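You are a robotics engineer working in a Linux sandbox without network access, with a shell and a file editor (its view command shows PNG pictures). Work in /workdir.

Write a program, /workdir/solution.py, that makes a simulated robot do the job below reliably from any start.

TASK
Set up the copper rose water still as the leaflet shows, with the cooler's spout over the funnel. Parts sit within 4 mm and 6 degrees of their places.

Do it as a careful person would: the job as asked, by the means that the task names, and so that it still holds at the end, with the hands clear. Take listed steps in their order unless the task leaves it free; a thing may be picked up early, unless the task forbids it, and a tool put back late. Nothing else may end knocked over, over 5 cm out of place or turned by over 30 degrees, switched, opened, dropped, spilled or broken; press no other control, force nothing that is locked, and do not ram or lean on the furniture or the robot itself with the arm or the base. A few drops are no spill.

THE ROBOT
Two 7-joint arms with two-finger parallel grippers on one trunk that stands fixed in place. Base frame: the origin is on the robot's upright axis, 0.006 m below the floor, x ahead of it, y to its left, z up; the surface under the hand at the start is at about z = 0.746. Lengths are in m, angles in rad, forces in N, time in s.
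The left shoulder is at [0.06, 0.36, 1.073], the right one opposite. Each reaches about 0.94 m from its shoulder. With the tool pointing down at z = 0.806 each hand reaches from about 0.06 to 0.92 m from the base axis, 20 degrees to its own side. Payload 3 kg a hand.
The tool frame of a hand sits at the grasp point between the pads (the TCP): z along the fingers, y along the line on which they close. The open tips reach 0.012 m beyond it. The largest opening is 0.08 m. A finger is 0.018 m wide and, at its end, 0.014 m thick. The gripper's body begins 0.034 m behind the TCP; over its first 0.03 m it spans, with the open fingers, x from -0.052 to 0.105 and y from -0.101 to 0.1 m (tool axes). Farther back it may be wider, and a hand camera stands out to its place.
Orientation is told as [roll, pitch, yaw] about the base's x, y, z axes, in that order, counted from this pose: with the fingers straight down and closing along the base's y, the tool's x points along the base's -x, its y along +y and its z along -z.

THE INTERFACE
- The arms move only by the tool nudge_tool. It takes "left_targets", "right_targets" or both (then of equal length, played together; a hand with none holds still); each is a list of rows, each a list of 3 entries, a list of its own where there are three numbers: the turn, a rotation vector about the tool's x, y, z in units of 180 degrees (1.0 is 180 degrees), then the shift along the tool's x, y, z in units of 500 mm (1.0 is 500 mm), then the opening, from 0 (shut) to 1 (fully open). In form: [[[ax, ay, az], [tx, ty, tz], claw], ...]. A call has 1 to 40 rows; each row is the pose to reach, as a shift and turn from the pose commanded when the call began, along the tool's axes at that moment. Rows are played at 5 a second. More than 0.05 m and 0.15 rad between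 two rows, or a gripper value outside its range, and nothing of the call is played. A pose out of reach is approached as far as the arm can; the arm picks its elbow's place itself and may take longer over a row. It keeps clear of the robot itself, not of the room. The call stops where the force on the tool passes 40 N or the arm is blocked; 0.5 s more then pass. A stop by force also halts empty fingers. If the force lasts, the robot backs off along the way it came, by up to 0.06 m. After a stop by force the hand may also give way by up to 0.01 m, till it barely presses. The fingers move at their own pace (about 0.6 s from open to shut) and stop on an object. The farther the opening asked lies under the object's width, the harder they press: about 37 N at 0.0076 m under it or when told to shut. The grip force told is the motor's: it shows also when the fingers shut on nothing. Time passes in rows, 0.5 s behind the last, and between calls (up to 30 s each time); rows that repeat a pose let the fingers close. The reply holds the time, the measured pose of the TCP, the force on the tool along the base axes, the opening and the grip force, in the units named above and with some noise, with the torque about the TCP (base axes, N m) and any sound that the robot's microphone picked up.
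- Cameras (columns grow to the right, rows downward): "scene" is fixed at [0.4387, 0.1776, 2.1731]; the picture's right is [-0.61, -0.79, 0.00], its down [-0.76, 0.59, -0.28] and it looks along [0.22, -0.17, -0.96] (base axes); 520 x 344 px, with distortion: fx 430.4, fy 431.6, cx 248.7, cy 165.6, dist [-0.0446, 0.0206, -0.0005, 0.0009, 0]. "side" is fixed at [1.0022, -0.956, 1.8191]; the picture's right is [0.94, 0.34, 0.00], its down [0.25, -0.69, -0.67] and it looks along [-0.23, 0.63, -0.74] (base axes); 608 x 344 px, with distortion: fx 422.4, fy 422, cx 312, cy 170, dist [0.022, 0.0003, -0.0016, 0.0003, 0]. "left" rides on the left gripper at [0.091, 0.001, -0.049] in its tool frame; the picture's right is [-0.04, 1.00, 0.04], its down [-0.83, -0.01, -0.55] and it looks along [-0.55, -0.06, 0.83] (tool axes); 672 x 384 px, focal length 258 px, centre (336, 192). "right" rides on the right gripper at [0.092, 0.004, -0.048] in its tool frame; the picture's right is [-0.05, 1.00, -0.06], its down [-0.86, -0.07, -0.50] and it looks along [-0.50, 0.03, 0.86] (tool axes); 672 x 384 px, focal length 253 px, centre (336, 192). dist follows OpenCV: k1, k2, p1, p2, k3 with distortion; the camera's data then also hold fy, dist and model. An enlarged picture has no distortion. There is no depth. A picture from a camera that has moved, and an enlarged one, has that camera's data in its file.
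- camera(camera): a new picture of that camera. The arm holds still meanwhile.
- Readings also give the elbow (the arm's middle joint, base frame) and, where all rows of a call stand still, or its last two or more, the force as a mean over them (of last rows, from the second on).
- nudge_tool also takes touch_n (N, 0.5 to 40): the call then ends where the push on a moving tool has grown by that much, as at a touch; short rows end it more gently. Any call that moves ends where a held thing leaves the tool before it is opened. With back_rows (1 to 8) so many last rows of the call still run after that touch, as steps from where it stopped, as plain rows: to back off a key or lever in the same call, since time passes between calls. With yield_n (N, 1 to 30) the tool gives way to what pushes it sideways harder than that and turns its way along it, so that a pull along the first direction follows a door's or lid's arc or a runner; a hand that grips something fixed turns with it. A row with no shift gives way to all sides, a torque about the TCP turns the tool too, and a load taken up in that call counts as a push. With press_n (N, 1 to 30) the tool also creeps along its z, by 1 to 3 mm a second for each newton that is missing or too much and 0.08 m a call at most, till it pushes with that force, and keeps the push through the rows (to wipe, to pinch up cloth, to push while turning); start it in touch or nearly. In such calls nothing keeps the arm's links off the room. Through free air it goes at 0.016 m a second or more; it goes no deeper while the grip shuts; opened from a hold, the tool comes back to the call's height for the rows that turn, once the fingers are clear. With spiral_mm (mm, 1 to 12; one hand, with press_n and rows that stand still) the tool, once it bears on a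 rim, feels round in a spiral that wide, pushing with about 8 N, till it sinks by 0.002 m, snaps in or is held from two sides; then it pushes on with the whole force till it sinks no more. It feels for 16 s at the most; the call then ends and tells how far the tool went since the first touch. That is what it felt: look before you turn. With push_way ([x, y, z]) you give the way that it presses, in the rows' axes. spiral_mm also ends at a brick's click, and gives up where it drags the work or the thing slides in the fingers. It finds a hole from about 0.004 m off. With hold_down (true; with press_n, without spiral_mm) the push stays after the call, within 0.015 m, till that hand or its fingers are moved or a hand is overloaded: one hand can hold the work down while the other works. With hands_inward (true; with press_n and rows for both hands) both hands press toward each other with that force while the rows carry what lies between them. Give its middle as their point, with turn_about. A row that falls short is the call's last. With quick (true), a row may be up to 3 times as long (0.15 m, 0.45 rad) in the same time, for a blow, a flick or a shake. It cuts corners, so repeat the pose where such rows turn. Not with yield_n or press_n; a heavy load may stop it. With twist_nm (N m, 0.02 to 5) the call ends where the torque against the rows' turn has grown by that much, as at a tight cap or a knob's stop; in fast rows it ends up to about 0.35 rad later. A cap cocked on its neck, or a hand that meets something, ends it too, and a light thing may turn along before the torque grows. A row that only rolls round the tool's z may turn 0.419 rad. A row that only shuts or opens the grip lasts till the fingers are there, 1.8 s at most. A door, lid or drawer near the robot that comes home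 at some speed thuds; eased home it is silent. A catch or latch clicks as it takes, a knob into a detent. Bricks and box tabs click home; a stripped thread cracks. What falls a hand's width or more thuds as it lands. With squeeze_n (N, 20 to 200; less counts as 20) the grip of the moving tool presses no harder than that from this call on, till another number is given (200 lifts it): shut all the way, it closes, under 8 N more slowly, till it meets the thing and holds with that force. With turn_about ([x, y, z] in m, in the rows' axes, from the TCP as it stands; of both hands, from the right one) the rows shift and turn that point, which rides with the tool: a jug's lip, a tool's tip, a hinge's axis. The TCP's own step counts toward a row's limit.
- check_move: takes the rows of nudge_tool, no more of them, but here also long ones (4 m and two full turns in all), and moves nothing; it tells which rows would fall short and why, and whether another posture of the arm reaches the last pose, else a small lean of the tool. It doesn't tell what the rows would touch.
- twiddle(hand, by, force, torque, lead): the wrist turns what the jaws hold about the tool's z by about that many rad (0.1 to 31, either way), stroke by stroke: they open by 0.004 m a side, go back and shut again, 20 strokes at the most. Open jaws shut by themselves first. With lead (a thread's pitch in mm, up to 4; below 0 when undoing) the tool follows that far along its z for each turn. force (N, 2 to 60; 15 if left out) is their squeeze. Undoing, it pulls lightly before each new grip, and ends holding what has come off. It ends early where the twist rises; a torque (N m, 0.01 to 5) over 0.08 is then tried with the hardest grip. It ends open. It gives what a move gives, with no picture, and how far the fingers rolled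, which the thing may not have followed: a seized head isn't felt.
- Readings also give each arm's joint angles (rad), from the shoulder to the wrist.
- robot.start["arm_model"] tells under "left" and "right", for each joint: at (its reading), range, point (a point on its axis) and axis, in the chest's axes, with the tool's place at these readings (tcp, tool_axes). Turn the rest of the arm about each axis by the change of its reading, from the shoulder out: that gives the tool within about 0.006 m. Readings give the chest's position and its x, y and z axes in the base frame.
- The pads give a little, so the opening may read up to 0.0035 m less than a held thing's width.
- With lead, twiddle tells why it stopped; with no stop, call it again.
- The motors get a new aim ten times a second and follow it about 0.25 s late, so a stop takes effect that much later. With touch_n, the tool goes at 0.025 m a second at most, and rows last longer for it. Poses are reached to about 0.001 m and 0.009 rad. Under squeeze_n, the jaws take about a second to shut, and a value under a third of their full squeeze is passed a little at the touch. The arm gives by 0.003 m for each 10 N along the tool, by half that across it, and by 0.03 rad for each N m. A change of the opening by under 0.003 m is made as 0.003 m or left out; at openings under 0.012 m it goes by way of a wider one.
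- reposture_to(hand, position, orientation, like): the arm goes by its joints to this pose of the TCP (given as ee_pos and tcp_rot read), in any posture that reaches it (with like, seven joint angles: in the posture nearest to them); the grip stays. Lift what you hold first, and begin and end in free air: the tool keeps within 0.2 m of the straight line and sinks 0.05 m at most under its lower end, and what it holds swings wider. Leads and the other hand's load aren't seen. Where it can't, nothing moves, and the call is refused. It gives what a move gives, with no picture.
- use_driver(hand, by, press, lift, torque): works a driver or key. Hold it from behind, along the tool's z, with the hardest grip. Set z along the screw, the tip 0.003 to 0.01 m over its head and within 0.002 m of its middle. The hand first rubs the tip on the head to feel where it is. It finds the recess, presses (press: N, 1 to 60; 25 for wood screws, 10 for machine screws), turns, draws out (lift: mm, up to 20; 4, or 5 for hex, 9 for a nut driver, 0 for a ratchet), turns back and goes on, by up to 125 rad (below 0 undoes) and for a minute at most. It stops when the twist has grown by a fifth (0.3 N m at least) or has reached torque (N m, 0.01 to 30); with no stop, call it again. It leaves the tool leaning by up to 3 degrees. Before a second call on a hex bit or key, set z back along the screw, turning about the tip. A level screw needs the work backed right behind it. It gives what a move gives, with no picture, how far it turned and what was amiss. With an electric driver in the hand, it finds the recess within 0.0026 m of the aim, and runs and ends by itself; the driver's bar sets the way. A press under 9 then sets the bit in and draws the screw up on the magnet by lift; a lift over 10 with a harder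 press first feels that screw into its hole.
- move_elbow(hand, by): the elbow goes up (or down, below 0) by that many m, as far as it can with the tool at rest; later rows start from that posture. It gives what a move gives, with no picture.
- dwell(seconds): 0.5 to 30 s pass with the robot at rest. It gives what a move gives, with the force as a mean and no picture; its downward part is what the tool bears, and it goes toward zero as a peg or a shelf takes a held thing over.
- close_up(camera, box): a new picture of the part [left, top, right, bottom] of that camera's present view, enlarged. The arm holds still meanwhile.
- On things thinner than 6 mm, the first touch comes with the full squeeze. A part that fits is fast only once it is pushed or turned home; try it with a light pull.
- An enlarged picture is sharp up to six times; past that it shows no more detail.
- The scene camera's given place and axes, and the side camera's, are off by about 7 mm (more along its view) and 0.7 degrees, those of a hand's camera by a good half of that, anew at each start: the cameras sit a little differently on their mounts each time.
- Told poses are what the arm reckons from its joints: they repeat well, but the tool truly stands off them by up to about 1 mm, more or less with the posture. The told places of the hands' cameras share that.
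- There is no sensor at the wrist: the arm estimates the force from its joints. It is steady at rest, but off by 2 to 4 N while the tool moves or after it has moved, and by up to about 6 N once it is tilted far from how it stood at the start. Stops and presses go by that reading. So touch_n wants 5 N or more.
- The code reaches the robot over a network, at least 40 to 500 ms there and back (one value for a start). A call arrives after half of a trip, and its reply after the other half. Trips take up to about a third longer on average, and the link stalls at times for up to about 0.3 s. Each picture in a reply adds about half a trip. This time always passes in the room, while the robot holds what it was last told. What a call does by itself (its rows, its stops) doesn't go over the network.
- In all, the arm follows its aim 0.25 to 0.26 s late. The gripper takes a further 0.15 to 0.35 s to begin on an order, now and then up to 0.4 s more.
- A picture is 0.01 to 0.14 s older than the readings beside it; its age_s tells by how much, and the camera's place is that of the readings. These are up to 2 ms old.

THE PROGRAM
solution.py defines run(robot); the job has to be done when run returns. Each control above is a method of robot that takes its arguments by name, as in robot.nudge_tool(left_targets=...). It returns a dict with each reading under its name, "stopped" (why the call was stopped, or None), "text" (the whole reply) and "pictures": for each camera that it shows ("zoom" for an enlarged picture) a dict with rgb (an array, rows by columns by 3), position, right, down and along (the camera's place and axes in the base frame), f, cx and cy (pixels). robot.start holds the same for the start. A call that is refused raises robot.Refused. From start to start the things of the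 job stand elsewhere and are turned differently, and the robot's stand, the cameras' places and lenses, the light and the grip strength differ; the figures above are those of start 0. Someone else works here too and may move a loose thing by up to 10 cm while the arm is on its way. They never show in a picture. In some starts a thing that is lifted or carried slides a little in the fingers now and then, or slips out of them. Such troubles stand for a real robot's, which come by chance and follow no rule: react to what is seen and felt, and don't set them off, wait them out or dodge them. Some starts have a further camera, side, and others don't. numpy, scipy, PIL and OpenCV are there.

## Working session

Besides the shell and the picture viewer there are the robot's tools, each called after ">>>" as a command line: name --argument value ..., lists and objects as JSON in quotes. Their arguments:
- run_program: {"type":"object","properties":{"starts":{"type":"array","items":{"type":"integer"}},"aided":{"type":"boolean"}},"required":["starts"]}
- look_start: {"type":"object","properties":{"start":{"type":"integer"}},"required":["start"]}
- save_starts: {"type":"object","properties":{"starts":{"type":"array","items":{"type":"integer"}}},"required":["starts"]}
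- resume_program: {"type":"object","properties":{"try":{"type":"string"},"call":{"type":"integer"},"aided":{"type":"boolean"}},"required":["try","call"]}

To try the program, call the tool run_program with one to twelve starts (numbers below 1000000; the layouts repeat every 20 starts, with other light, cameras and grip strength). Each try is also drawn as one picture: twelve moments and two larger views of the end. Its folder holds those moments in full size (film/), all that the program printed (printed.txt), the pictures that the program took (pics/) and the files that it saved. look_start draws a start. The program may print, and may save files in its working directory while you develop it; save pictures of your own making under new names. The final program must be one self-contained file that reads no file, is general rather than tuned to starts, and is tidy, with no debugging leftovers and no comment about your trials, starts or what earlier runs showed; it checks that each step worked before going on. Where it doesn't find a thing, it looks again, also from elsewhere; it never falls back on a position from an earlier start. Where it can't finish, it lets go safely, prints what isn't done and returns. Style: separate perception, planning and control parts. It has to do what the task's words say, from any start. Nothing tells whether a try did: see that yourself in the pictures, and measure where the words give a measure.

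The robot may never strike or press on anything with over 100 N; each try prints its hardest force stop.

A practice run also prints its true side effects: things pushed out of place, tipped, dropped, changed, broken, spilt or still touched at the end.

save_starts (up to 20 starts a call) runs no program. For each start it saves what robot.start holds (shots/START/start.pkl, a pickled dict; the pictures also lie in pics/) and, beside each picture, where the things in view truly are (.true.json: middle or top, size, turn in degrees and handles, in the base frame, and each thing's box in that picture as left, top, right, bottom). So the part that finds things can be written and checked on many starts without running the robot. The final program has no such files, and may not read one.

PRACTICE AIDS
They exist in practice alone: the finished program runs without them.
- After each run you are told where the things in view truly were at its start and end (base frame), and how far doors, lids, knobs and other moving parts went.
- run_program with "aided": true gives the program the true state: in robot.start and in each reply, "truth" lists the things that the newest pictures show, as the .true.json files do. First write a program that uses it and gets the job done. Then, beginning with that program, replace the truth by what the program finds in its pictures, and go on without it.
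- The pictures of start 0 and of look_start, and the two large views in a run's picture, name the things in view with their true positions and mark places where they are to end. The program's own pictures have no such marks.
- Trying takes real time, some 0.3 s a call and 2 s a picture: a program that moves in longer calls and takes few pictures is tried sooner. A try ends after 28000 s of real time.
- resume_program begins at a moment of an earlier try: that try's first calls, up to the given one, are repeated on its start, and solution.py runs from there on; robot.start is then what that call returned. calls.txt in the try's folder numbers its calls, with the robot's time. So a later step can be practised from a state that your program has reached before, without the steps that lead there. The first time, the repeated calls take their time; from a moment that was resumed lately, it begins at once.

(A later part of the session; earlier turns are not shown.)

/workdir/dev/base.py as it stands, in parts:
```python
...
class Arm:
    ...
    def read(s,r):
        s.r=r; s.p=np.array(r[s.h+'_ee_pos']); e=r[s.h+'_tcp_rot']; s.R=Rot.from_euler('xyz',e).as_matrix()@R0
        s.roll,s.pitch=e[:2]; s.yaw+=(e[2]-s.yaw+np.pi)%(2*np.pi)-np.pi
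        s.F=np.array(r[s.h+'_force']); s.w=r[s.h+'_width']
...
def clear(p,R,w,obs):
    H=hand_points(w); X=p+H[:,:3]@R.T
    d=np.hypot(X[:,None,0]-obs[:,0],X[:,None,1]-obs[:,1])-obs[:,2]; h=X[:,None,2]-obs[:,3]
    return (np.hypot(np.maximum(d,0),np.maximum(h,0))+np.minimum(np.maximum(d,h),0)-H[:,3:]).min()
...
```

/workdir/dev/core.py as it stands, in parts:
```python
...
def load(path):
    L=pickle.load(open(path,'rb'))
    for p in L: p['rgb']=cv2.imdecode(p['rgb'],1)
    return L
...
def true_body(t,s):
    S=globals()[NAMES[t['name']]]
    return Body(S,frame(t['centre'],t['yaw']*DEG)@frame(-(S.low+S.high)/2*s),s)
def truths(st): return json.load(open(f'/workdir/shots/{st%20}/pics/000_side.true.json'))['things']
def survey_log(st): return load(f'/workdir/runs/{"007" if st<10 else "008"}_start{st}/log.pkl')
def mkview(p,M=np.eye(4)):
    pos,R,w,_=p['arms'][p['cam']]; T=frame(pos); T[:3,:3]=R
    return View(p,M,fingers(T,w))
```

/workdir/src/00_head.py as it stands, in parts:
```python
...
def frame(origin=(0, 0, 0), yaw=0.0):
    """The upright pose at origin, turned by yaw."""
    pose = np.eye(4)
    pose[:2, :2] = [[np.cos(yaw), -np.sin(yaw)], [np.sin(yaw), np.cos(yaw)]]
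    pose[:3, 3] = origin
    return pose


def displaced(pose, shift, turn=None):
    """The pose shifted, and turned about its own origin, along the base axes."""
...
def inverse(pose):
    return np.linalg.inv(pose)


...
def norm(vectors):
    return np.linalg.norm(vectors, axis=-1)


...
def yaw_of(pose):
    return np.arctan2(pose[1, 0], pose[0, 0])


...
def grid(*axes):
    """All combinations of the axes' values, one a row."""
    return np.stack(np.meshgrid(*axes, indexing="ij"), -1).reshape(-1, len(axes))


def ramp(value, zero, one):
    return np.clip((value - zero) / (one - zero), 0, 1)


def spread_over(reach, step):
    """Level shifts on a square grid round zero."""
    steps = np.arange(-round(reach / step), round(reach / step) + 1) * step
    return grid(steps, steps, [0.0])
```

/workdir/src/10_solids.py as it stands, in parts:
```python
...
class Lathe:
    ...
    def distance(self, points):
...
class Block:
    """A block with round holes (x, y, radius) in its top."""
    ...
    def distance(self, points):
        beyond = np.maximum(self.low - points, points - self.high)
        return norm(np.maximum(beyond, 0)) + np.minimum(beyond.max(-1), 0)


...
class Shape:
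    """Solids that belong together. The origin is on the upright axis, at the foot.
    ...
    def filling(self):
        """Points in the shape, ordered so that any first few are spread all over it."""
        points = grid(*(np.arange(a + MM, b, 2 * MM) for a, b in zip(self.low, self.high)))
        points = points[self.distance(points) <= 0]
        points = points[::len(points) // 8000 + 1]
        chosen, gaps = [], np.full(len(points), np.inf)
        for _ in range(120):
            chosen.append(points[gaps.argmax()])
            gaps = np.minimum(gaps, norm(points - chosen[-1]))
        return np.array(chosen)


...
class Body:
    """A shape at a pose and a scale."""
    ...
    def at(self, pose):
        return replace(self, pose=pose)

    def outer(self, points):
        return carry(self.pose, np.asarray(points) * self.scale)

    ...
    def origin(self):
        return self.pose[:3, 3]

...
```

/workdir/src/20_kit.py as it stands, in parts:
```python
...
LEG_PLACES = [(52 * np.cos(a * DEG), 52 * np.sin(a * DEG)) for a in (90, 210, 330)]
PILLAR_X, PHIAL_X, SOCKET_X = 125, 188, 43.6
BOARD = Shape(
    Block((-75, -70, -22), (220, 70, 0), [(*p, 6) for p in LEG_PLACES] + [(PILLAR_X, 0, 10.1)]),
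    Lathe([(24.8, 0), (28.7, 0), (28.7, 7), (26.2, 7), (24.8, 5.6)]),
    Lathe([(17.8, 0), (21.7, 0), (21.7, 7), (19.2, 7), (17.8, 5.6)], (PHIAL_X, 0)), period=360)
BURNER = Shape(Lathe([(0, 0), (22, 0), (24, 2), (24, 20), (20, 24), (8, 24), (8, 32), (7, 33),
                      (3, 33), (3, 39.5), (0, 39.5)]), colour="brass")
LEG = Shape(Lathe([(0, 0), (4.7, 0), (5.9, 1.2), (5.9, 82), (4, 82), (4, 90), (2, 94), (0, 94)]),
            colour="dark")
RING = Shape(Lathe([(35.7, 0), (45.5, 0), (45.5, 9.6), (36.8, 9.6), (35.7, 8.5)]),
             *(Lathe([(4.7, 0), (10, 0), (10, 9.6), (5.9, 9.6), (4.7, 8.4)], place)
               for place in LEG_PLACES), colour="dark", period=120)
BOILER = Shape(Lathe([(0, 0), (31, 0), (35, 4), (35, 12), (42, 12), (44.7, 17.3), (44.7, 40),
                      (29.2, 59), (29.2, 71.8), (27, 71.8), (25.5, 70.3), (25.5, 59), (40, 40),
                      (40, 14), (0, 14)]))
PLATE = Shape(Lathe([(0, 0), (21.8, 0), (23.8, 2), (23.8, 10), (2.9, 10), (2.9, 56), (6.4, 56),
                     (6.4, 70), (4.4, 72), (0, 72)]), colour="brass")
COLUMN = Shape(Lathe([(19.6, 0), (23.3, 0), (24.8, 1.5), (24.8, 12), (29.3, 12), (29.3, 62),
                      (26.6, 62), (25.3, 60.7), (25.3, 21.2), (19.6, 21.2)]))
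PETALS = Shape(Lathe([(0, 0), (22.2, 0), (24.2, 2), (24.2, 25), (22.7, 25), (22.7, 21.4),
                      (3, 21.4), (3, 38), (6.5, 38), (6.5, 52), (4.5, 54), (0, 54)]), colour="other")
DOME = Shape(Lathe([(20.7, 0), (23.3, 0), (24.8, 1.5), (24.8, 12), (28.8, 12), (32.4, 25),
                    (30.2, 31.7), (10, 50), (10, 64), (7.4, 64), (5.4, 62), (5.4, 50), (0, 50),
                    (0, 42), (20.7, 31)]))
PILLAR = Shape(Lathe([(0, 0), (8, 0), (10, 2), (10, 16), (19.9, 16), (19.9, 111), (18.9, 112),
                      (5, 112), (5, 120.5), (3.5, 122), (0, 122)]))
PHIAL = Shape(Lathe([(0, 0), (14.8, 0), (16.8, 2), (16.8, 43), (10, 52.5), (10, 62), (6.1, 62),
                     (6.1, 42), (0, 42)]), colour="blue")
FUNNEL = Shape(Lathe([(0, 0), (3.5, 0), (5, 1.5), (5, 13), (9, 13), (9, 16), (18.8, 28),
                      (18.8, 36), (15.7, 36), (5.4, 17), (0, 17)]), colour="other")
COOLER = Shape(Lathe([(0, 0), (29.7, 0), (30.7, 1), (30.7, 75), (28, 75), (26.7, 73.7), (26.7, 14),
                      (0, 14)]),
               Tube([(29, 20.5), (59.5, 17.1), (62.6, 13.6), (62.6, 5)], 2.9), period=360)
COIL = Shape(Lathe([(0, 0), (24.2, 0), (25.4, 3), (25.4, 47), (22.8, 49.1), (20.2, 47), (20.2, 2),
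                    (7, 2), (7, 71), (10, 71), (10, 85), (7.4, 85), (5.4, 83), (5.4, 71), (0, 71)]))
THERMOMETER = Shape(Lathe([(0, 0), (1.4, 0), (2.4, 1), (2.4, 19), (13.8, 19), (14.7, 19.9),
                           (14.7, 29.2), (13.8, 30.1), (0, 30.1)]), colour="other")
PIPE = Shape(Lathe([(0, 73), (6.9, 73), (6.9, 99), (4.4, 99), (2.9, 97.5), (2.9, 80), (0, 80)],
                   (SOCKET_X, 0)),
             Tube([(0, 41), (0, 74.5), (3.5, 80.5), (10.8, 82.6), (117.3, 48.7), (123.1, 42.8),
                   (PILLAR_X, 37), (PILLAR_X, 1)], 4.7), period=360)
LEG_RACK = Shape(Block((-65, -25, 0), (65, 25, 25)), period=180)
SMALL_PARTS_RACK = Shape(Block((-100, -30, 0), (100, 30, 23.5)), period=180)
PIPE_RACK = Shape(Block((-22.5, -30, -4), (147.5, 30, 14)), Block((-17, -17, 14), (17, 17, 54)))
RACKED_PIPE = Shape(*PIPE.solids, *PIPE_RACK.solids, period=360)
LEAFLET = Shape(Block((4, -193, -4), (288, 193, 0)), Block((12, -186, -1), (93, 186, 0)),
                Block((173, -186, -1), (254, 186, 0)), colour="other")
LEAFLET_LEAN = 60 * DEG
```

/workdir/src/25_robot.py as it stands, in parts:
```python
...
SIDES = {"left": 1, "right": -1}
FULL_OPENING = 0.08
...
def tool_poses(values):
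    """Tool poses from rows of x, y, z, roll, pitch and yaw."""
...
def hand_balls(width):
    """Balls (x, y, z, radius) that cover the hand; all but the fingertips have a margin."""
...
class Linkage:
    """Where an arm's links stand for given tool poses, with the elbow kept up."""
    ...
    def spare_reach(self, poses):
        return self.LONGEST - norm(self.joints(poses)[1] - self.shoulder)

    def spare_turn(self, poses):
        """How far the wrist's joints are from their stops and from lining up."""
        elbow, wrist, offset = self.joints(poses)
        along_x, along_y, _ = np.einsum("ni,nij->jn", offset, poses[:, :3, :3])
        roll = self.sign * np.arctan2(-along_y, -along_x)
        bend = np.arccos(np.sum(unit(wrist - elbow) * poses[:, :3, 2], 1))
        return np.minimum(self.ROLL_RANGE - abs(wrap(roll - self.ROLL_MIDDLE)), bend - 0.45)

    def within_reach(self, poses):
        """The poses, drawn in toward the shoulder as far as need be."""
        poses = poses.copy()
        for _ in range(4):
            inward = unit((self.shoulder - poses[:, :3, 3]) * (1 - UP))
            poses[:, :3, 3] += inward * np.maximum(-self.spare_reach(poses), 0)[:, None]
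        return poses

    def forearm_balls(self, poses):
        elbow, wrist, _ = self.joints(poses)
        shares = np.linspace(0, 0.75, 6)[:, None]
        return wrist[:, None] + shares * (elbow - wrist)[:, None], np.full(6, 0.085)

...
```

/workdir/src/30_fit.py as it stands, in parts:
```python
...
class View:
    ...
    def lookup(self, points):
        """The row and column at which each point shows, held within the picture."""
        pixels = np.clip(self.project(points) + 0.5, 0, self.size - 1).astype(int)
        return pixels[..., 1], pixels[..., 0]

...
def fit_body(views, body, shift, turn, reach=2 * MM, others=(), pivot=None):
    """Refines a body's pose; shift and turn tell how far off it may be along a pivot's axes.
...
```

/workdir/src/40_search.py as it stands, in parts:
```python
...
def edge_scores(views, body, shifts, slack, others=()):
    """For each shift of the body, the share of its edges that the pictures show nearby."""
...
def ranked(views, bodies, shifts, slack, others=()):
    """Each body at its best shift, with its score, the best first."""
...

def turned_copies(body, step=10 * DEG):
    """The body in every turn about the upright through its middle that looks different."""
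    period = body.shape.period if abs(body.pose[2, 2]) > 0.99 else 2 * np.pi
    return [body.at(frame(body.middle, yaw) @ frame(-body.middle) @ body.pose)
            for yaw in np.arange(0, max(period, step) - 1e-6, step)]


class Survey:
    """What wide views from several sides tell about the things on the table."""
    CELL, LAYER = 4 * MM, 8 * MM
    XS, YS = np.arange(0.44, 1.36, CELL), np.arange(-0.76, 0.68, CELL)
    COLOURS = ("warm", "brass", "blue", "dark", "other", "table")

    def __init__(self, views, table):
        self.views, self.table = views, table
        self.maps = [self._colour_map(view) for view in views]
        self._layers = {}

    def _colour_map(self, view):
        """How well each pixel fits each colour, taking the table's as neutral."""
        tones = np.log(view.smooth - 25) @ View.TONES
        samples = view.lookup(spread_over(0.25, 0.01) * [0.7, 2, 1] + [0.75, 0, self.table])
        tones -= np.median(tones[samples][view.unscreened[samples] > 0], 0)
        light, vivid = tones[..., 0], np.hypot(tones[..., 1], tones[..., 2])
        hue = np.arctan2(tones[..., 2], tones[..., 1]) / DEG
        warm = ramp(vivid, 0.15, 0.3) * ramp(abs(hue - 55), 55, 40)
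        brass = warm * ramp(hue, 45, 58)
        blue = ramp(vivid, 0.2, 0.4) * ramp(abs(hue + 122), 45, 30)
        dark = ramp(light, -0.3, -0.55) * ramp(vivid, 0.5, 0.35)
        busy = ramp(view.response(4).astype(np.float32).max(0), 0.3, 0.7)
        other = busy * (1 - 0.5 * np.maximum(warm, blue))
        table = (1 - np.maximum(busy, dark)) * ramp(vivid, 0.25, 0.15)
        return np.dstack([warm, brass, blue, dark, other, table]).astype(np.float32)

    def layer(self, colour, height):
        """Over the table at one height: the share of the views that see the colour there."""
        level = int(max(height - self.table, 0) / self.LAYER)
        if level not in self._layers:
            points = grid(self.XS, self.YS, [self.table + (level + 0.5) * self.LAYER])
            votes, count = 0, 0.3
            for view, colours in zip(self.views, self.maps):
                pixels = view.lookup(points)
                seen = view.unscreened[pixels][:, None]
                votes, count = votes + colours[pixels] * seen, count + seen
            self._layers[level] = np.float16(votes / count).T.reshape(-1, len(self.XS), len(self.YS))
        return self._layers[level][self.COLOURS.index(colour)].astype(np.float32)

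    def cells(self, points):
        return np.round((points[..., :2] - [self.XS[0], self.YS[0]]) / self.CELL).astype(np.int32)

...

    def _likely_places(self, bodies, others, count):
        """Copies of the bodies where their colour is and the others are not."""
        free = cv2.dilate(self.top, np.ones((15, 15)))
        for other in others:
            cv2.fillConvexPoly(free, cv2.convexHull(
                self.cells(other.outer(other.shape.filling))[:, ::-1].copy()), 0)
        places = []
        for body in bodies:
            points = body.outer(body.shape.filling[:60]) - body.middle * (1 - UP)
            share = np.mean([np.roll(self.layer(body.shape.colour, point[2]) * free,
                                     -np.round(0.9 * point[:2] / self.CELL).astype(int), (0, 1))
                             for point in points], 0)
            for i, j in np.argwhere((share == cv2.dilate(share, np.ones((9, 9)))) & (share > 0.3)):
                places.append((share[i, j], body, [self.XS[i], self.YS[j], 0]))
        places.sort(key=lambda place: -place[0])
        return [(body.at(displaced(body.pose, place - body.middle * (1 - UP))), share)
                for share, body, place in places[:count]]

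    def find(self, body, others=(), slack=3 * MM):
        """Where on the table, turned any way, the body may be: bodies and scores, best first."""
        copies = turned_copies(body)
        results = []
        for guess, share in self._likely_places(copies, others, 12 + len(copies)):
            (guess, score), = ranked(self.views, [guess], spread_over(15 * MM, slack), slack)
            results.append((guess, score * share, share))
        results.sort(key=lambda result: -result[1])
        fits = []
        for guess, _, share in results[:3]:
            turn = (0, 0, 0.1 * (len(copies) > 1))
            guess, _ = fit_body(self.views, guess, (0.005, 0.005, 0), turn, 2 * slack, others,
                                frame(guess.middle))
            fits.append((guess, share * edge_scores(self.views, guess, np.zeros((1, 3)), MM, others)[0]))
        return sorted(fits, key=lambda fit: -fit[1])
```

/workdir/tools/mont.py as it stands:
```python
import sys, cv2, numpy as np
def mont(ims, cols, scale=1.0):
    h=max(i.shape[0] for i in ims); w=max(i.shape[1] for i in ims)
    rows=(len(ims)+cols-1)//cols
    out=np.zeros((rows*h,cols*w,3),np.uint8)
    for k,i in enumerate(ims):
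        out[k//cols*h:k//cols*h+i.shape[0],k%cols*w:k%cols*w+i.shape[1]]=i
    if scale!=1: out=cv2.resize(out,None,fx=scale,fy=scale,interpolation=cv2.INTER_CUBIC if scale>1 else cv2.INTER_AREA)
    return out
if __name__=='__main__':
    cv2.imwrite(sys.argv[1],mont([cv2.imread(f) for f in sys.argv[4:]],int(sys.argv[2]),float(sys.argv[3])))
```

View /tmp/m.png

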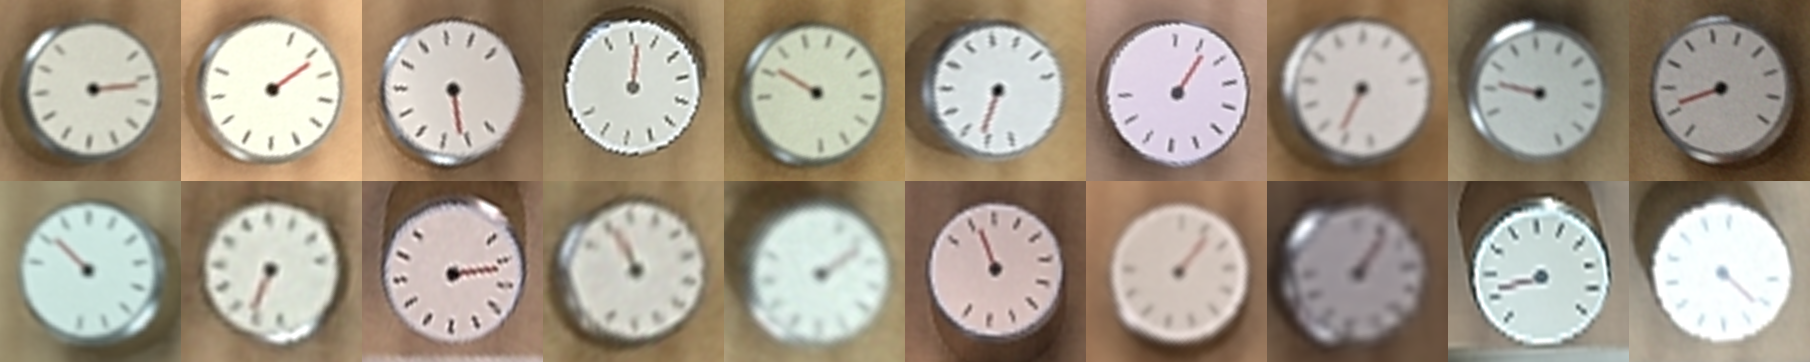

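```bash
cd /workdir && python3 - <<'E'
s=open('src/20_kit.py').read()
s=s[:s.index('LEAFLET =')]+'''LEAFLET = Shape(Block((4, -193, -4), (288, 193, 0)), Block((12, -186, -1), (93, 186, 0)),
                Block((173, -186, -1), (254, 186, 0)))
LEAFLET_LEAN = 61 * DEG
TABLE = Shape(Block((0, -600, -30), (700, 600, 0)))
WALLS = Shape(Block((-130, 670, 0), (800, 900, 1000)), Block((700, -900, 0), (900, 900, 1000)))


@dataclass(frozen=True)
class Joint:
    """A point of a part that belongs on a point of its host."""
    host: str
    on_host: tuple
    on_part: tuple = (0, 0, 0)


@dataclass(frozen=True)
class Step:
    """A part and how it is put in place."""
    name: str
    shape: Shape
    joints: tuple
    depth: float             # how far it goes into or over its hosts
    width: float             # its width where it is gripped
    lowest: float            # how far down it the fingertips may come
    grip_x: float = 0        # where the gripped place lies, from its axis
    from_inside: bool = False
    stands: bool = True      # whether it can be stood on the table


LEGS = ("first leg", "second leg", "third leg")
STEPS = (
    Step("burner", BURNER, (Joint("board", (0, 0, 0)),), 7, 48, 8.5),
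    *(Step(name, LEG, (Joint("board", (*place, -16)),), 16, 11.8, 62, stands=False)
      for name, place in zip(LEGS, LEG_PLACES)),
    Step("ring", RING, tuple(Joint(name, (0, 0, 82), (*place, 0))
                             for name, place in zip(LEGS, LEG_PLACES)),
         12, 71.4, 2, from_inside=True),
    Step("boiler", BOILER, (Joint("ring", (0, 0, -2.4)),), 12, 58.4, 60),
    Step("sieve plate", PLATE, (Joint("boiler", (0, 0, 14)),), 58, 12.8, 60),
    Step("column", COLUMN, (Joint("boiler", (0, 0, 59.8)),), 12, 58.6, 44),
    Step("petal sieve", PETALS, (Joint("column", (0, 0, 21.2)),), 41, 13, 42.5),
    Step("dome", DOME, (Joint("column", (0, 0, 50)),), 12, 20, 51),
    Step("phial", PHIAL, (Joint("board", (PHIAL_X, 0, 0)),), 7, 33.6, 29),
    Step("pillar", PILLAR, (Joint("board", (PILLAR_X, 0, -16)),), 16, 39.8, 92, stands=False),
    Step("funnel", FUNNEL, (Joint("phial", (0, 0, 49)),), 13, 37.6, 23, stands=False),
    Step("cooler", COOLER, (Joint("pillar", (0, 0, 112)),), 10, 61.4, 55),
    Step("coil", COIL, (Joint("cooler", (0, 0, 14)),), 61, 20, 69),
    Step("pipe", PIPE, (Joint("dome", (0, 0, 50), (0, 0, 41)),
                        Joint("coil", (0, 0, 73), (PILLAR_X, 0, 1))),
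         14, 13.8, 86, grip_x=SOCKET_X, stands=False),
    Step("thermometer", THERMOMETER, (Joint("pipe", (SOCKET_X, 0, 80)),), 19, 29.4, 21,
         stands=False),
)
RACK_SLOTS = {"pillar": (-65, 0, 7), "funnel": (5, 0, 11), "thermometer": (70, 0, 5)}
LEG_SLOTS = ((-45, 0, 4), (0, 0, 4), (45, 0, 4))
'''
open('src/20_kit.py','w').write(s)

s=open('src/25_robot.py').read()
s=s.replace("bend - 0.45","bend - 0.5")
open('src/25_robot.py','w').write(s)

s=open('src/40_search.py').read()
s=s.replace('''def turned_copies''','''def clarity_of(views, body, others=()):
    """The share of the body's edges that the pictures show just where it is."""
    return edge_scores(views, body, np.zeros((1, 3)), MM, others)[0]


def turned_copies''')
s=s.replace('''class Survey:''','''def find_table(views, height):
    guesses = [Body(TABLE, frame((0.52, -0.05, height), yaw * DEG)) for yaw in range(-16, 17, 2)]
    table = ranked(views, guesses, spread_over(0.18, 0.012), 10 * MM)[0][0]
    return fit_body(views, table, (0.01, 0.01, 0.005), (0, 0, 0.03), 20 * MM)


def find_leaflet(views, table):
    lean = displaced(np.eye(4), 0, (0, -LEAFLET_LEAN, 0))
    guesses = [Body(LEAFLET, table.pose @ frame((0.45, 0, 0), yaw * DEG) @ lean, 1.1)
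               for yaw in range(-21, 22, 3)]
    places = grid(np.arange(-0.13, 0.13, 0.006), np.arange(-0.3, 0.3, 0.04), [0])
    pose = ranked(views, guesses, places, 5 * MM)[0][0].pose
    guesses = [Body(LEAFLET, pose, scale) for scale in np.arange(0.95, 1.35, 0.03)]
    places = grid(np.arange(-0.012, 0.013, 0.004), np.arange(-0.08, 0.08, 0.004), [0])
    return ranked(views, guesses, places, 3 * MM)[0][0]


class Survey:''')
s=s.replace('''np.arange(0.44, 1.36, CELL), np.arange(-0.76, 0.68, CELL)''','np.arange(0.38, 1.2, CELL), np.arange(-0.82, 0.76, CELL)')
s=s.replace(', "other", "table")',', "other")')
s=s.replace('''        samples = view.lookup(spread_over(0.25, 0.01) * [0.7, 2, 1] + [0.75, 0, self.table])
''','''        samples = view.lookup(self.table.outer(spread_over(1, 0.02) * [0.2, 0.58, 0] + [0.22, 0, 0]))
''')
s=s.replace('''        table = (1 - np.maximum(busy, dark)) * ramp(vivid, 0.25, 0.15)
''','').replace("other, table])","other])")
s=s.replace("max(height - self.table, 0)","max(height - self.table.origin[2], 0)").replace("[self.table + (level","[self.table.origin[2] + (level")
a=s.index("    def cells"); b=s.index("        places = []")
s=s[:a]+'''    def _likely_places(self, bodies, others, count):
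        """Copies of the bodies where their colour is and the others are not."""
        free = np.zeros((len(self.XS), len(self.YS)), np.uint8)
        for body in (self.table, *others):
            cells = (body.outer(body.shape.filling)[:, 1::-1] - [self.YS[0], self.XS[0]]) / self.CELL
            cv2.fillConvexPoly(free, cv2.convexHull(np.int32(cells + 0.5)), int(body is self.table))
'''+s[b:]
s=s.replace("edge_scores(self.views, guess, np.zeros((1, 3)), MM, others)[0]","clarity_of(self.views, guess, others)")
s=s.replace("        return sorted(fits, key=lambda fit: -fit[1])","        return max(fits, key=lambda fit: fit[1], default=(body, 0.0))")
s=s.replace('"""Where on the table, turned any way, the body may be: bodies and scores, best first."""','"""The body at the place and turn on the table that fit it best, and its score."""')
open('src/40_search.py','w').write(s)

s=open('src/10_solids.py').read()
s=s.replace('''        points = grid(*(np.arange(a + MM, b, 2 * MM) for a, b in zip(self.low, self.high)))
''','''        points = grid(*(np.linspace(a + MM, b - MM, min(int((b - a) / (1.8 * MM)), 61))
                        for a, b in zip(self.low, self.high)))
''').replace("        points = points[::len(points) // 8000 + 1]\n","")
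open('src/10_solids.py','w').write(s)
E
cat > src/50_scene.py <<'E'
# ======================================================================================
# Perception: where everything is
# ======================================================================================


class Scene:
    """The bodies on the table by name, and which of the parts are in place."""
    FOUND = 0.38

    def __init__(self, views, table, board):
        self.scale = board.scale
        self.level = board.outer(BOARD.low)[2]
        table = table.at(displaced(table.pose, (self.level - table.origin[2]) * UP))
        self.bodies = {"table": table, "walls": Body(WALLS, table.pose), "board": board,
                       "leaflet": find_leaflet(views, table)}
        self.installed = []

    def without(self, *names):
        return [body for name, body in self.bodies.items() if name not in names]

    def around(self, body, *names):
        """The things that stand near enough to hide some of the body, but for the named."""
        return [other for other in self.without("table", "walls", *names)
                if other.distance(body.middle) < 0.15]

    def standing(self, shape):
        return Body(shape, frame((0, 0, self.level - shape.low[2] * self.scale)), self.scale)

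    def take_stock(self, views):
        """Finds the racks and all the parts that are not in place, from scratch."""
        survey = Survey(views, self.bodies["table"])
        self.bodies = {name: self.bodies[name]
                       for name in ("table", "walls", "board", "leaflet", *self.installed)}
        loose = sorted((step for step in STEPS if step.name not in self.installed),
                       key=lambda step: -np.prod(step.shape.high - step.shape.low))
        self._find(survey, "pipe rack", PIPE_RACK if "pipe" in self.installed else RACKED_PIPE)
        self._find(survey, "small parts rack", SMALL_PARTS_RACK)
        self._find(survey, "leg rack", LEG_RACK)
        self._look_in_racks(views)
        for step in loose:
            if step.stands:
                self._find(survey, step.name, step.shape)

    def _find(self, survey, name, shape):
        body, score = survey.find(self.standing(shape), self.without("table", "walls"))
        if score > self.FOUND:
            self.bodies[name] = body

    def _look_in_racks(self, views):
        if "pipe rack" in self.bodies:
            self.bodies["pipe rack"] = replace(self.bodies["pipe rack"], shape=PIPE_RACK)
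        self._look_in_slots(views, "pipe rack", ["pipe"], PIPE, [(0, 0, 0)])
        self._look_in_slots(views, "leg rack", LEGS, LEG, LEG_SLOTS)
        for step in STEPS:
            if step.name in RACK_SLOTS:
                slots = np.array([(1, 1, 1), (-1, 1, 1)]) * RACK_SLOTS[step.name]
                self._look_in_slots(views, "small parts rack", [step.name], step.shape, slots)

    def _look_in_slots(self, views, rack_name, names, shape, slots):
        if rack_name not in self.bodies:
            return
        rack = self.bodies[rack_name]
        guesses = [replace(rack, shape=shape, pose=rack.pose @ frame(np.array(slot) * MM * rack.scale))
                   for slot in slots]
        found = [body for body, score in ranked(views, guesses, spread_over(6 * MM, MM), MM, [rack])
                 if score > self.FOUND]
        self.bodies.update(zip((name for name in names if name not in self.installed), found))

    def goal(self, step):
        """The pose in which the step's part belongs, going by where its hosts are."""
        on_hosts = np.array([self.bodies[joint.host].outer(np.array(joint.on_host) * MM)
                             for joint in step.joints])
        on_part = np.array([joint.on_part for joint in step.joints]) * MM * self.scale
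        yaw = yaw_of(self.bodies["board"].pose)
        if len(step.joints) > 1:
            there, here = ((points - points.mean(0)) @ [1, 1j, 0] for points in (on_hosts, on_part))
            yaw = np.angle(there @ here.conj())
        return frame(on_hosts.mean(0), yaw) @ frame(-on_part.mean(0))
E
cat > src/60_plan.py <<'E'
# ======================================================================================
# Planning: grips and ways
# ======================================================================================

PAD_MIDDLE = 3 * MM


def openings(step, scale):
    """The jaws' opening to come to the part, on it, and to let it go."""
    width = step.width * MM * scale
    if step.from_inside:
        width -= 28 * MM
        return width - 16 * MM, width, width - 12 * MM
    return min(width + 18 * MM, FULL_OPENING), width, min(width + 10 * MM, FULL_OPENING)


def raised(poses, height):
    poses = poses.copy()
    poses[..., 2, 3] += height
    return poses


def likenesses(shape):
    """Turns about the shape's axis after which it looks the same."""
    return np.array([frame(yaw=yaw) for yaw in np.arange(0, 6.28, shape.period or 15 * DEG)])


@dataclass(frozen=True)
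class Transfer:
    """One hand takes a part with a grip (a tool pose in the part's frame) to a pose."""
    side: str
    grip: np.ndarray
    goal: np.ndarray
    cost: float


class Planner:
    PITCHES = np.arange(-42, 55, 6) * DEG
    HAND_OVER_COST = 3.0

    def __init__(self, linkages):
        self.linkages = linkages
        self.scene = None

    def gaps(self, side, poses, width, obstacles, load=None):
        """For each obstacle and tool pose, how far the arm and its load stay clear."""
        balls = hand_balls(width)
        if load is not None:
            points = load.outer(load.shape.filling)
            balls = np.vstack([balls, np.insert(points, 3, 4 * MM, axis=1)])
        forearm, radii = self.linkages[side].forearm_balls(poses)
        centres = np.einsum("nij,kj->nki", poses[:, :3, :3], balls[:, :3]) + poses[:, None, :3, 3]
        centres, radii = np.hstack([centres, forearm]), np.hstack([balls[:, 3], radii])
        gaps = []
        for body in obstacles:
            gap = norm(centres - body.middle) - norm(body.corners[0] - body.middle)
            near = gap - radii < 0.04
            gap[near] = body.distance(centres[near])
            gaps.append((gap - radii).min(1))
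        return np.array(gaps)

    def costs(self, side, poses, width, obstacles, rise):
        """How awkward it is to come straight down to each tool pose; inf if impossible."""
        linkage = self.linkages[side]
        reach = np.minimum(linkage.spare_reach(poses), linkage.spare_reach(raised(poses, rise)))
        turn = linkage.spare_turn(poses)
        costs = np.where((reach > 0) & (turn > 0),
                         0.5 * ramp(reach, 0.03, 0) + 0.5 * ramp(turn, 0.3, 0), np.inf)
        for height in (0, rise / 2):
            possible = np.isfinite(costs)
            gaps = self.gaps(side, raised(poses[possible], height), width, obstacles)
            costs[possible] += np.where(gaps > 0, 1.5 * ramp(gaps, 0.02, 0) ** 2, np.inf).sum(0)
        return costs

    def _grips(self, step, pitches):
        """Grips on the part for each pitch (rows) and each turn round its axis (columns)."""
        pitch, yaw = grid(pitches, np.arange(24) * 15 * DEG).T
        values = np.zeros((len(pitch), 6))
        values[:, 0] = step.grip_x * self.scene.scale * MM
        values[:, 2] = (step.lowest * self.scene.scale + 9 * np.cos(pitch) + 9 * abs(np.sin(pitch))) * MM
        values[:, 4], values[:, 5] = pitch, yaw
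        return (tool_poses(values) @ frame(-PAD_MIDDLE * UP)).reshape(-1, 24, 4, 4)

    def _grip_costs(self, side, step, grips, pose, placing):
        """The cost of each grip on the part when it is at the pose."""
        wide, _, released = openings(step, self.scene.scale)
        obstacles = [*self.scene.without(step.name), Body(step.shape, pose, self.scene.scale)]
        tools = pose @ grips.reshape(-1, 4, 4)
        costs = self.costs(side, tools, released if placing else wide, obstacles,
                           step.depth * MM + 0.03 if placing else 0.05)
        lean = np.arccos(np.clip(-tools[:, 2, 2], -1, 1)) / (30 * DEG)
        camera_low = tools[:, 2, 0] < 0
        return (costs + lean ** 2 * np.where(camera_low, 1.0, 0.5)).reshape(grips.shape[:-2])

    @staticmethod
    def _best_grip(step, picking, placing):
        """The least cost of taking and placing with one grip, and that grip's index."""
        alike = round(step.shape.period / (15 * DEG)) or 1
        total = picking + np.tile(placing.reshape(len(placing), -1, alike).min(1), 24 // alike)
        return total.min(), np.unravel_index(total.argmin(), total.shape)

    def transfer(self, step):
        """The best next move for the part: to its place, or to a spot to take it anew from."""
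        start, goal = self.scene.bodies[step.name].pose, self.scene.goal(step)
        grips = self._grips(step, self.PITCHES)

        def costs_at(pose, placing):
            return {side: self._grip_costs(side, step, grips, pose, placing) for side in SIDES}

        def best(picking, placing, pose, extra=0.0):
            options = [(side, *self._best_grip(step, picking[side], placing[side])) for side in SIDES]
            side, cost, index = min(options, key=lambda option: option[1])
            return Transfer(side, grips[index], pose, cost + extra)

        at_start, at_goal = costs_at(start, False), costs_at(goal, True)
        plans = [best(at_start, at_goal, None)]
        if step.stands and plans[0].cost > 2 * self.HAND_OVER_COST:
            for spot in self.free_spots(step):
                there = costs_at(spot, False)
                onward = best(there, at_goal, None).cost
                plans.append(best(at_start, there, spot, onward + self.HAND_OVER_COST))
        return min(plans, key=lambda plan: plan.cost)

    def free_spots(self, step):
        """Poses of the part standing on bare table where both hands reach."""
        table = self.scene.bodies["table"]
        places = table.outer(grid(np.arange(0.05, 0.25, 0.01), np.arange(-0.4, 0.4, 0.01), [0]))
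        room = np.min([body.distance(places + 0.01 * UP)
                       for body in self.scene.without("table", step.name)], 0)
        merit = np.minimum(room, 0.09) - 0.15 * norm(places[:, :2] - [0.55, 0])
        merit[room < step.shape.high[0] + 0.015] = -np.inf
        spots = []
        while len(spots) < 3 and np.isfinite(merit.max()):
            spots.append(places[merit.argmax()])
            merit[norm(places - spots[-1]) < 0.08] = -np.inf
        yaws = np.arange(0, step.shape.period or 1, 60 * DEG)
        return [frame(spot, yaw) for spot in spots for yaw in yaws]

    def turn_to_place(self, side, step, load, goal):
        """The turn of the held part, of those that look alike, that is best to place it with."""
        turns = likenesses(step.shape)
        costs = self._grip_costs(side, step, turns @ inverse(load.pose), goal, True)
        return turns[costs.argmin()] if np.isfinite(costs.min()) else None

    def line(self, side, *poses, step=0.04):
        """Tool poses in short steps from the first pose through the others."""
        corners = [self.linkages[side].values(pose) for pose in poses]
        values = []
        for start, end in zip(corners, corners[1:]):
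            count = int(max(norm((end - start)[:3]) / step, norm((end - start)[3:]) / 0.125)) + 1
            values.extend(np.linspace(start, end, count + 1)[1:])
        return tool_poses(values)

    def way(self, side, start, goal, width, obstacles, load=None):
        """Tool poses that lead from start to goal through free air; None if there are none."""
        linkage = self.linkages[side]
        ends = self.gaps(side, np.array([start, goal]), width, obstacles, load)
        first, last = linkage.values(start), linkage.values(goal)
        best, best_room = None, -np.inf
        for rise, draw in sorted(itertools.product((0, 0.03, 0.06, 0.1, 0.15, 0.2, 0.26),
                                                   (0, 0.08, 0.16, 0.24)), key=sum):
            values = np.linspace(first, last, 4)
            values[:, 2] = max(first[2], last[2]) + rise
            values[1:3, 0] = np.maximum(values[1:3, 0] - draw, np.minimum(values[1:3, 0], 0.5))
            poses = linkage.within_reach(self.line(side, start, *tool_poses(values), goal, step=0.02))
            spare = np.min([gap[:, None] + 0.25 * norm(poses[:, :3, 3] - end[:3, 3]) - 8 * MM
                            for gap, end in zip(ends.T, (start, goal))], 0)
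            room = (self.gaps(side, poses, width, obstacles, load) - np.minimum(spare, 0.02)).min()
            if room > 0:
                return poses
            if room > best_room:
                best, best_room = poses, room
        return best if best_room > -0.01 else None
E
cat > dev/plan.py <<'E'
from core import *
import time,os
B=pickle.load(open('dev/boards.pkl','rb'))
st0=pickle.load(open('shots/0/start.pkl','rb'))
def scene_of(st,fresh=False):
    f=f'dev/scene{st}.pkl'; names={id(v):k for k,v in globals().items() if isinstance(v,Shape)}
    if fresh or not os.path.exists(f):
        L=survey_log(st); V=[mkview(p,B[st,p['cam']][0]) for p in L if p['tag']=='full']
        t,q=find_table(V,.746); S=Scene(V,t,Body(BOARD,B[st,'left'][1],B[st,'left'][2])); S.take_stock(V)
        err=[min([norm((b.origin-true_body(t,S.scale).origin)[:2]) for b in S.bodies.values() if b.shape is true_body(t,1).shape]+[9]) for t in truths(st)]
        print(st,'table',round(q,2),t.origin*1e3,'leaf',S.bodies['leaflet'].scale.round(2),'n',len(S.bodies),'err',round(max(err)*1e3,1))
        pickle.dump((S.scale,S.level,{k:(names[id(b.shape)],b.pose,b.scale) for k,b in S.bodies.items()}),open(f,'wb'))
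    S=Scene.__new__(Scene); S.scale,S.level,b=pickle.load(open(f,'rb')); S.bodies={k:Body(globals()[n],p,s) for k,(n,p,s) in b.items()}; S.installed=[]
    return S
if __name__=='__main__':
  for st in map(int,sys.argv[1:]):
    S=scene_of(st); P=Planner({h:Linkage(h,st0) for h in SIDES}); P.scene=S; o=[]; t0=time.time()
    for step in STEPS:
        for k in range(3):
            T=P.transfer(step); v=P.linkages[T.side].values(S.bodies[step.name].pose@T.grip)
            o.append(f'{step.name[:4]} {T.side[0]}{v[4]/DEG:.0f}:{T.cost:.0f}'+('>' if T.goal is not None else ''))
            S.bodies[step.name]=S.bodies[step.name].at(S.goal(step) if T.goal is None else T.goal)
            if T.goal is None: break
    print(st,round(time.time()-t0),*o,flush=True)
E
(python3 dev/plan.py 0 1 2 3 4 5 6 7 8 9 > /tmp/a.txt & python3 dev/plan.py 10 11 12 13 14 15 16 17 18 19 > /tmp/b.txt; wait; cat /tmp/a.txt /tmp/b.txt)
```

```text
0 table 0.69 [548.07 -74.55 744.99] leaf 1.04 n 24 err 2.3
0 1 burn l18:6 firs r30:5 seco r18:4 thir r12:3 ring l18:4 boil l18:2 siev r18:3 colu r18:4 peta r24:3 dome l24:3 phia r6:3 pill r-12:3 funn r18:4 cool r-6:4 coil l54:6 pipe l24:4 ther r24:4
1 table 0.73 [ 532.82 -106.26  741.2 ] leaf 1.01 n 24 err 1.7
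1 2 burn r12:7 firs r30:5 seco r18:4 thir r-6:3 ring l-42:inf boil l30:3 siev r18:3 colu l30:4 peta r18:3 dome r18:3 phia l0:8> phia r6:3 pill r-12:4 funn r18:4 cool r6:3 coil r6:2 pipe r18:3 ther r18:4
2 table 0.69 [528.7  -91.35 742.47] leaf 1.16 n 24 err 2.3
2 2 burn r18:5 firs r30:6 seco l18:4 thir r12:3 ring l48:8 boil l24:3 siev l30:4 colu l30:4 peta r24:3 dome r24:3 phia r6:3 pill r-6:3 funn r6:3 cool r6:4 coil r-12:3 pipe r-18:3 ther r24:4
3 table 0.72 [529.67 -78.65 733.67] leaf 1.1 n 24 err 1.7
3 1 burn l24:6 firs l-42:inf seco l18:4 thir r12:3 ring l30:6 boil l36:4 siev l24:3 colu l18:4 peta l24:3 dome l24:3 phia r0:3 pill r-6:3 funn r6:3 cool r-6:3 coil r12:2 pipe r-18:4 ther r24:4
4 table 0.73 [538.87 -88.59 738.41] leaf 1.04 n 24 err 1.8
4 3 burn r36:8 firs r36:6 seco r18:4 thir r12:3 ring l-18:12> ring r18:4 boil r24:2 siev l30:4 colu r24:4 peta r24:3 dome l36:4 phia r6:3 pill r-12:3 funn r-12:4 cool l12:9> cool r-6:3 coil r-12:3 pipe r18:3 ther r24:4
5 table 0.72 [543.06 -64.73 729.15] leaf 1.07 n 23 err 9000.0
10 table 0.59 [531.67 -17.45 742.15] leaf 1.01 n 24 err 2.9
10 1 burn l6:4 firs r24:5 seco r24:6 thir r18:4 ring l-6:3 boil l12:2 siev l6:3 colu l6:3 peta l6:3 dome l12:2 phia r6:3 pill r6:3 funn r6:3 cool r6:3 coil r-6:2 pipe r-12:3 ther r18:4
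11 table 0.73 [533.58 -95.63 730.07] leaf 1.1 n 20 err 9000.0Traceback (most recent call last):
  File "/workdir/dev/plan.py", line 20, in <module>
    T=P.transfer(step); v=P.linkages[T.side].values(S.bodies[step.name].pose@T.grip)
  File "/workdir/src/60_plan.py", line 104, in transfer
    start, goal = self.scene.bodies[step.name].pose, self.scene.goal(step)
                  ~~~~~~~~~~~~~~~~~^^^^^^^^^^^
KeyError: 'first leg'
Traceback (most recent call last):
  File "/workdir/dev/plan.py", line 20, in <module>
    T=P.transfer(step); v=P.linkages[T.side].values(S.bodies[step.name].pose@T.grip)
  File "/workdir/src/60_plan.py", line 104, in transfer
    start, goal = self.scene.bodies[step.name].pose, self.scene.goal(step)
                  ~~~~~~~~~~~~~~~~~^^^^^^^^^^^
KeyError: 'petal sieve'
```

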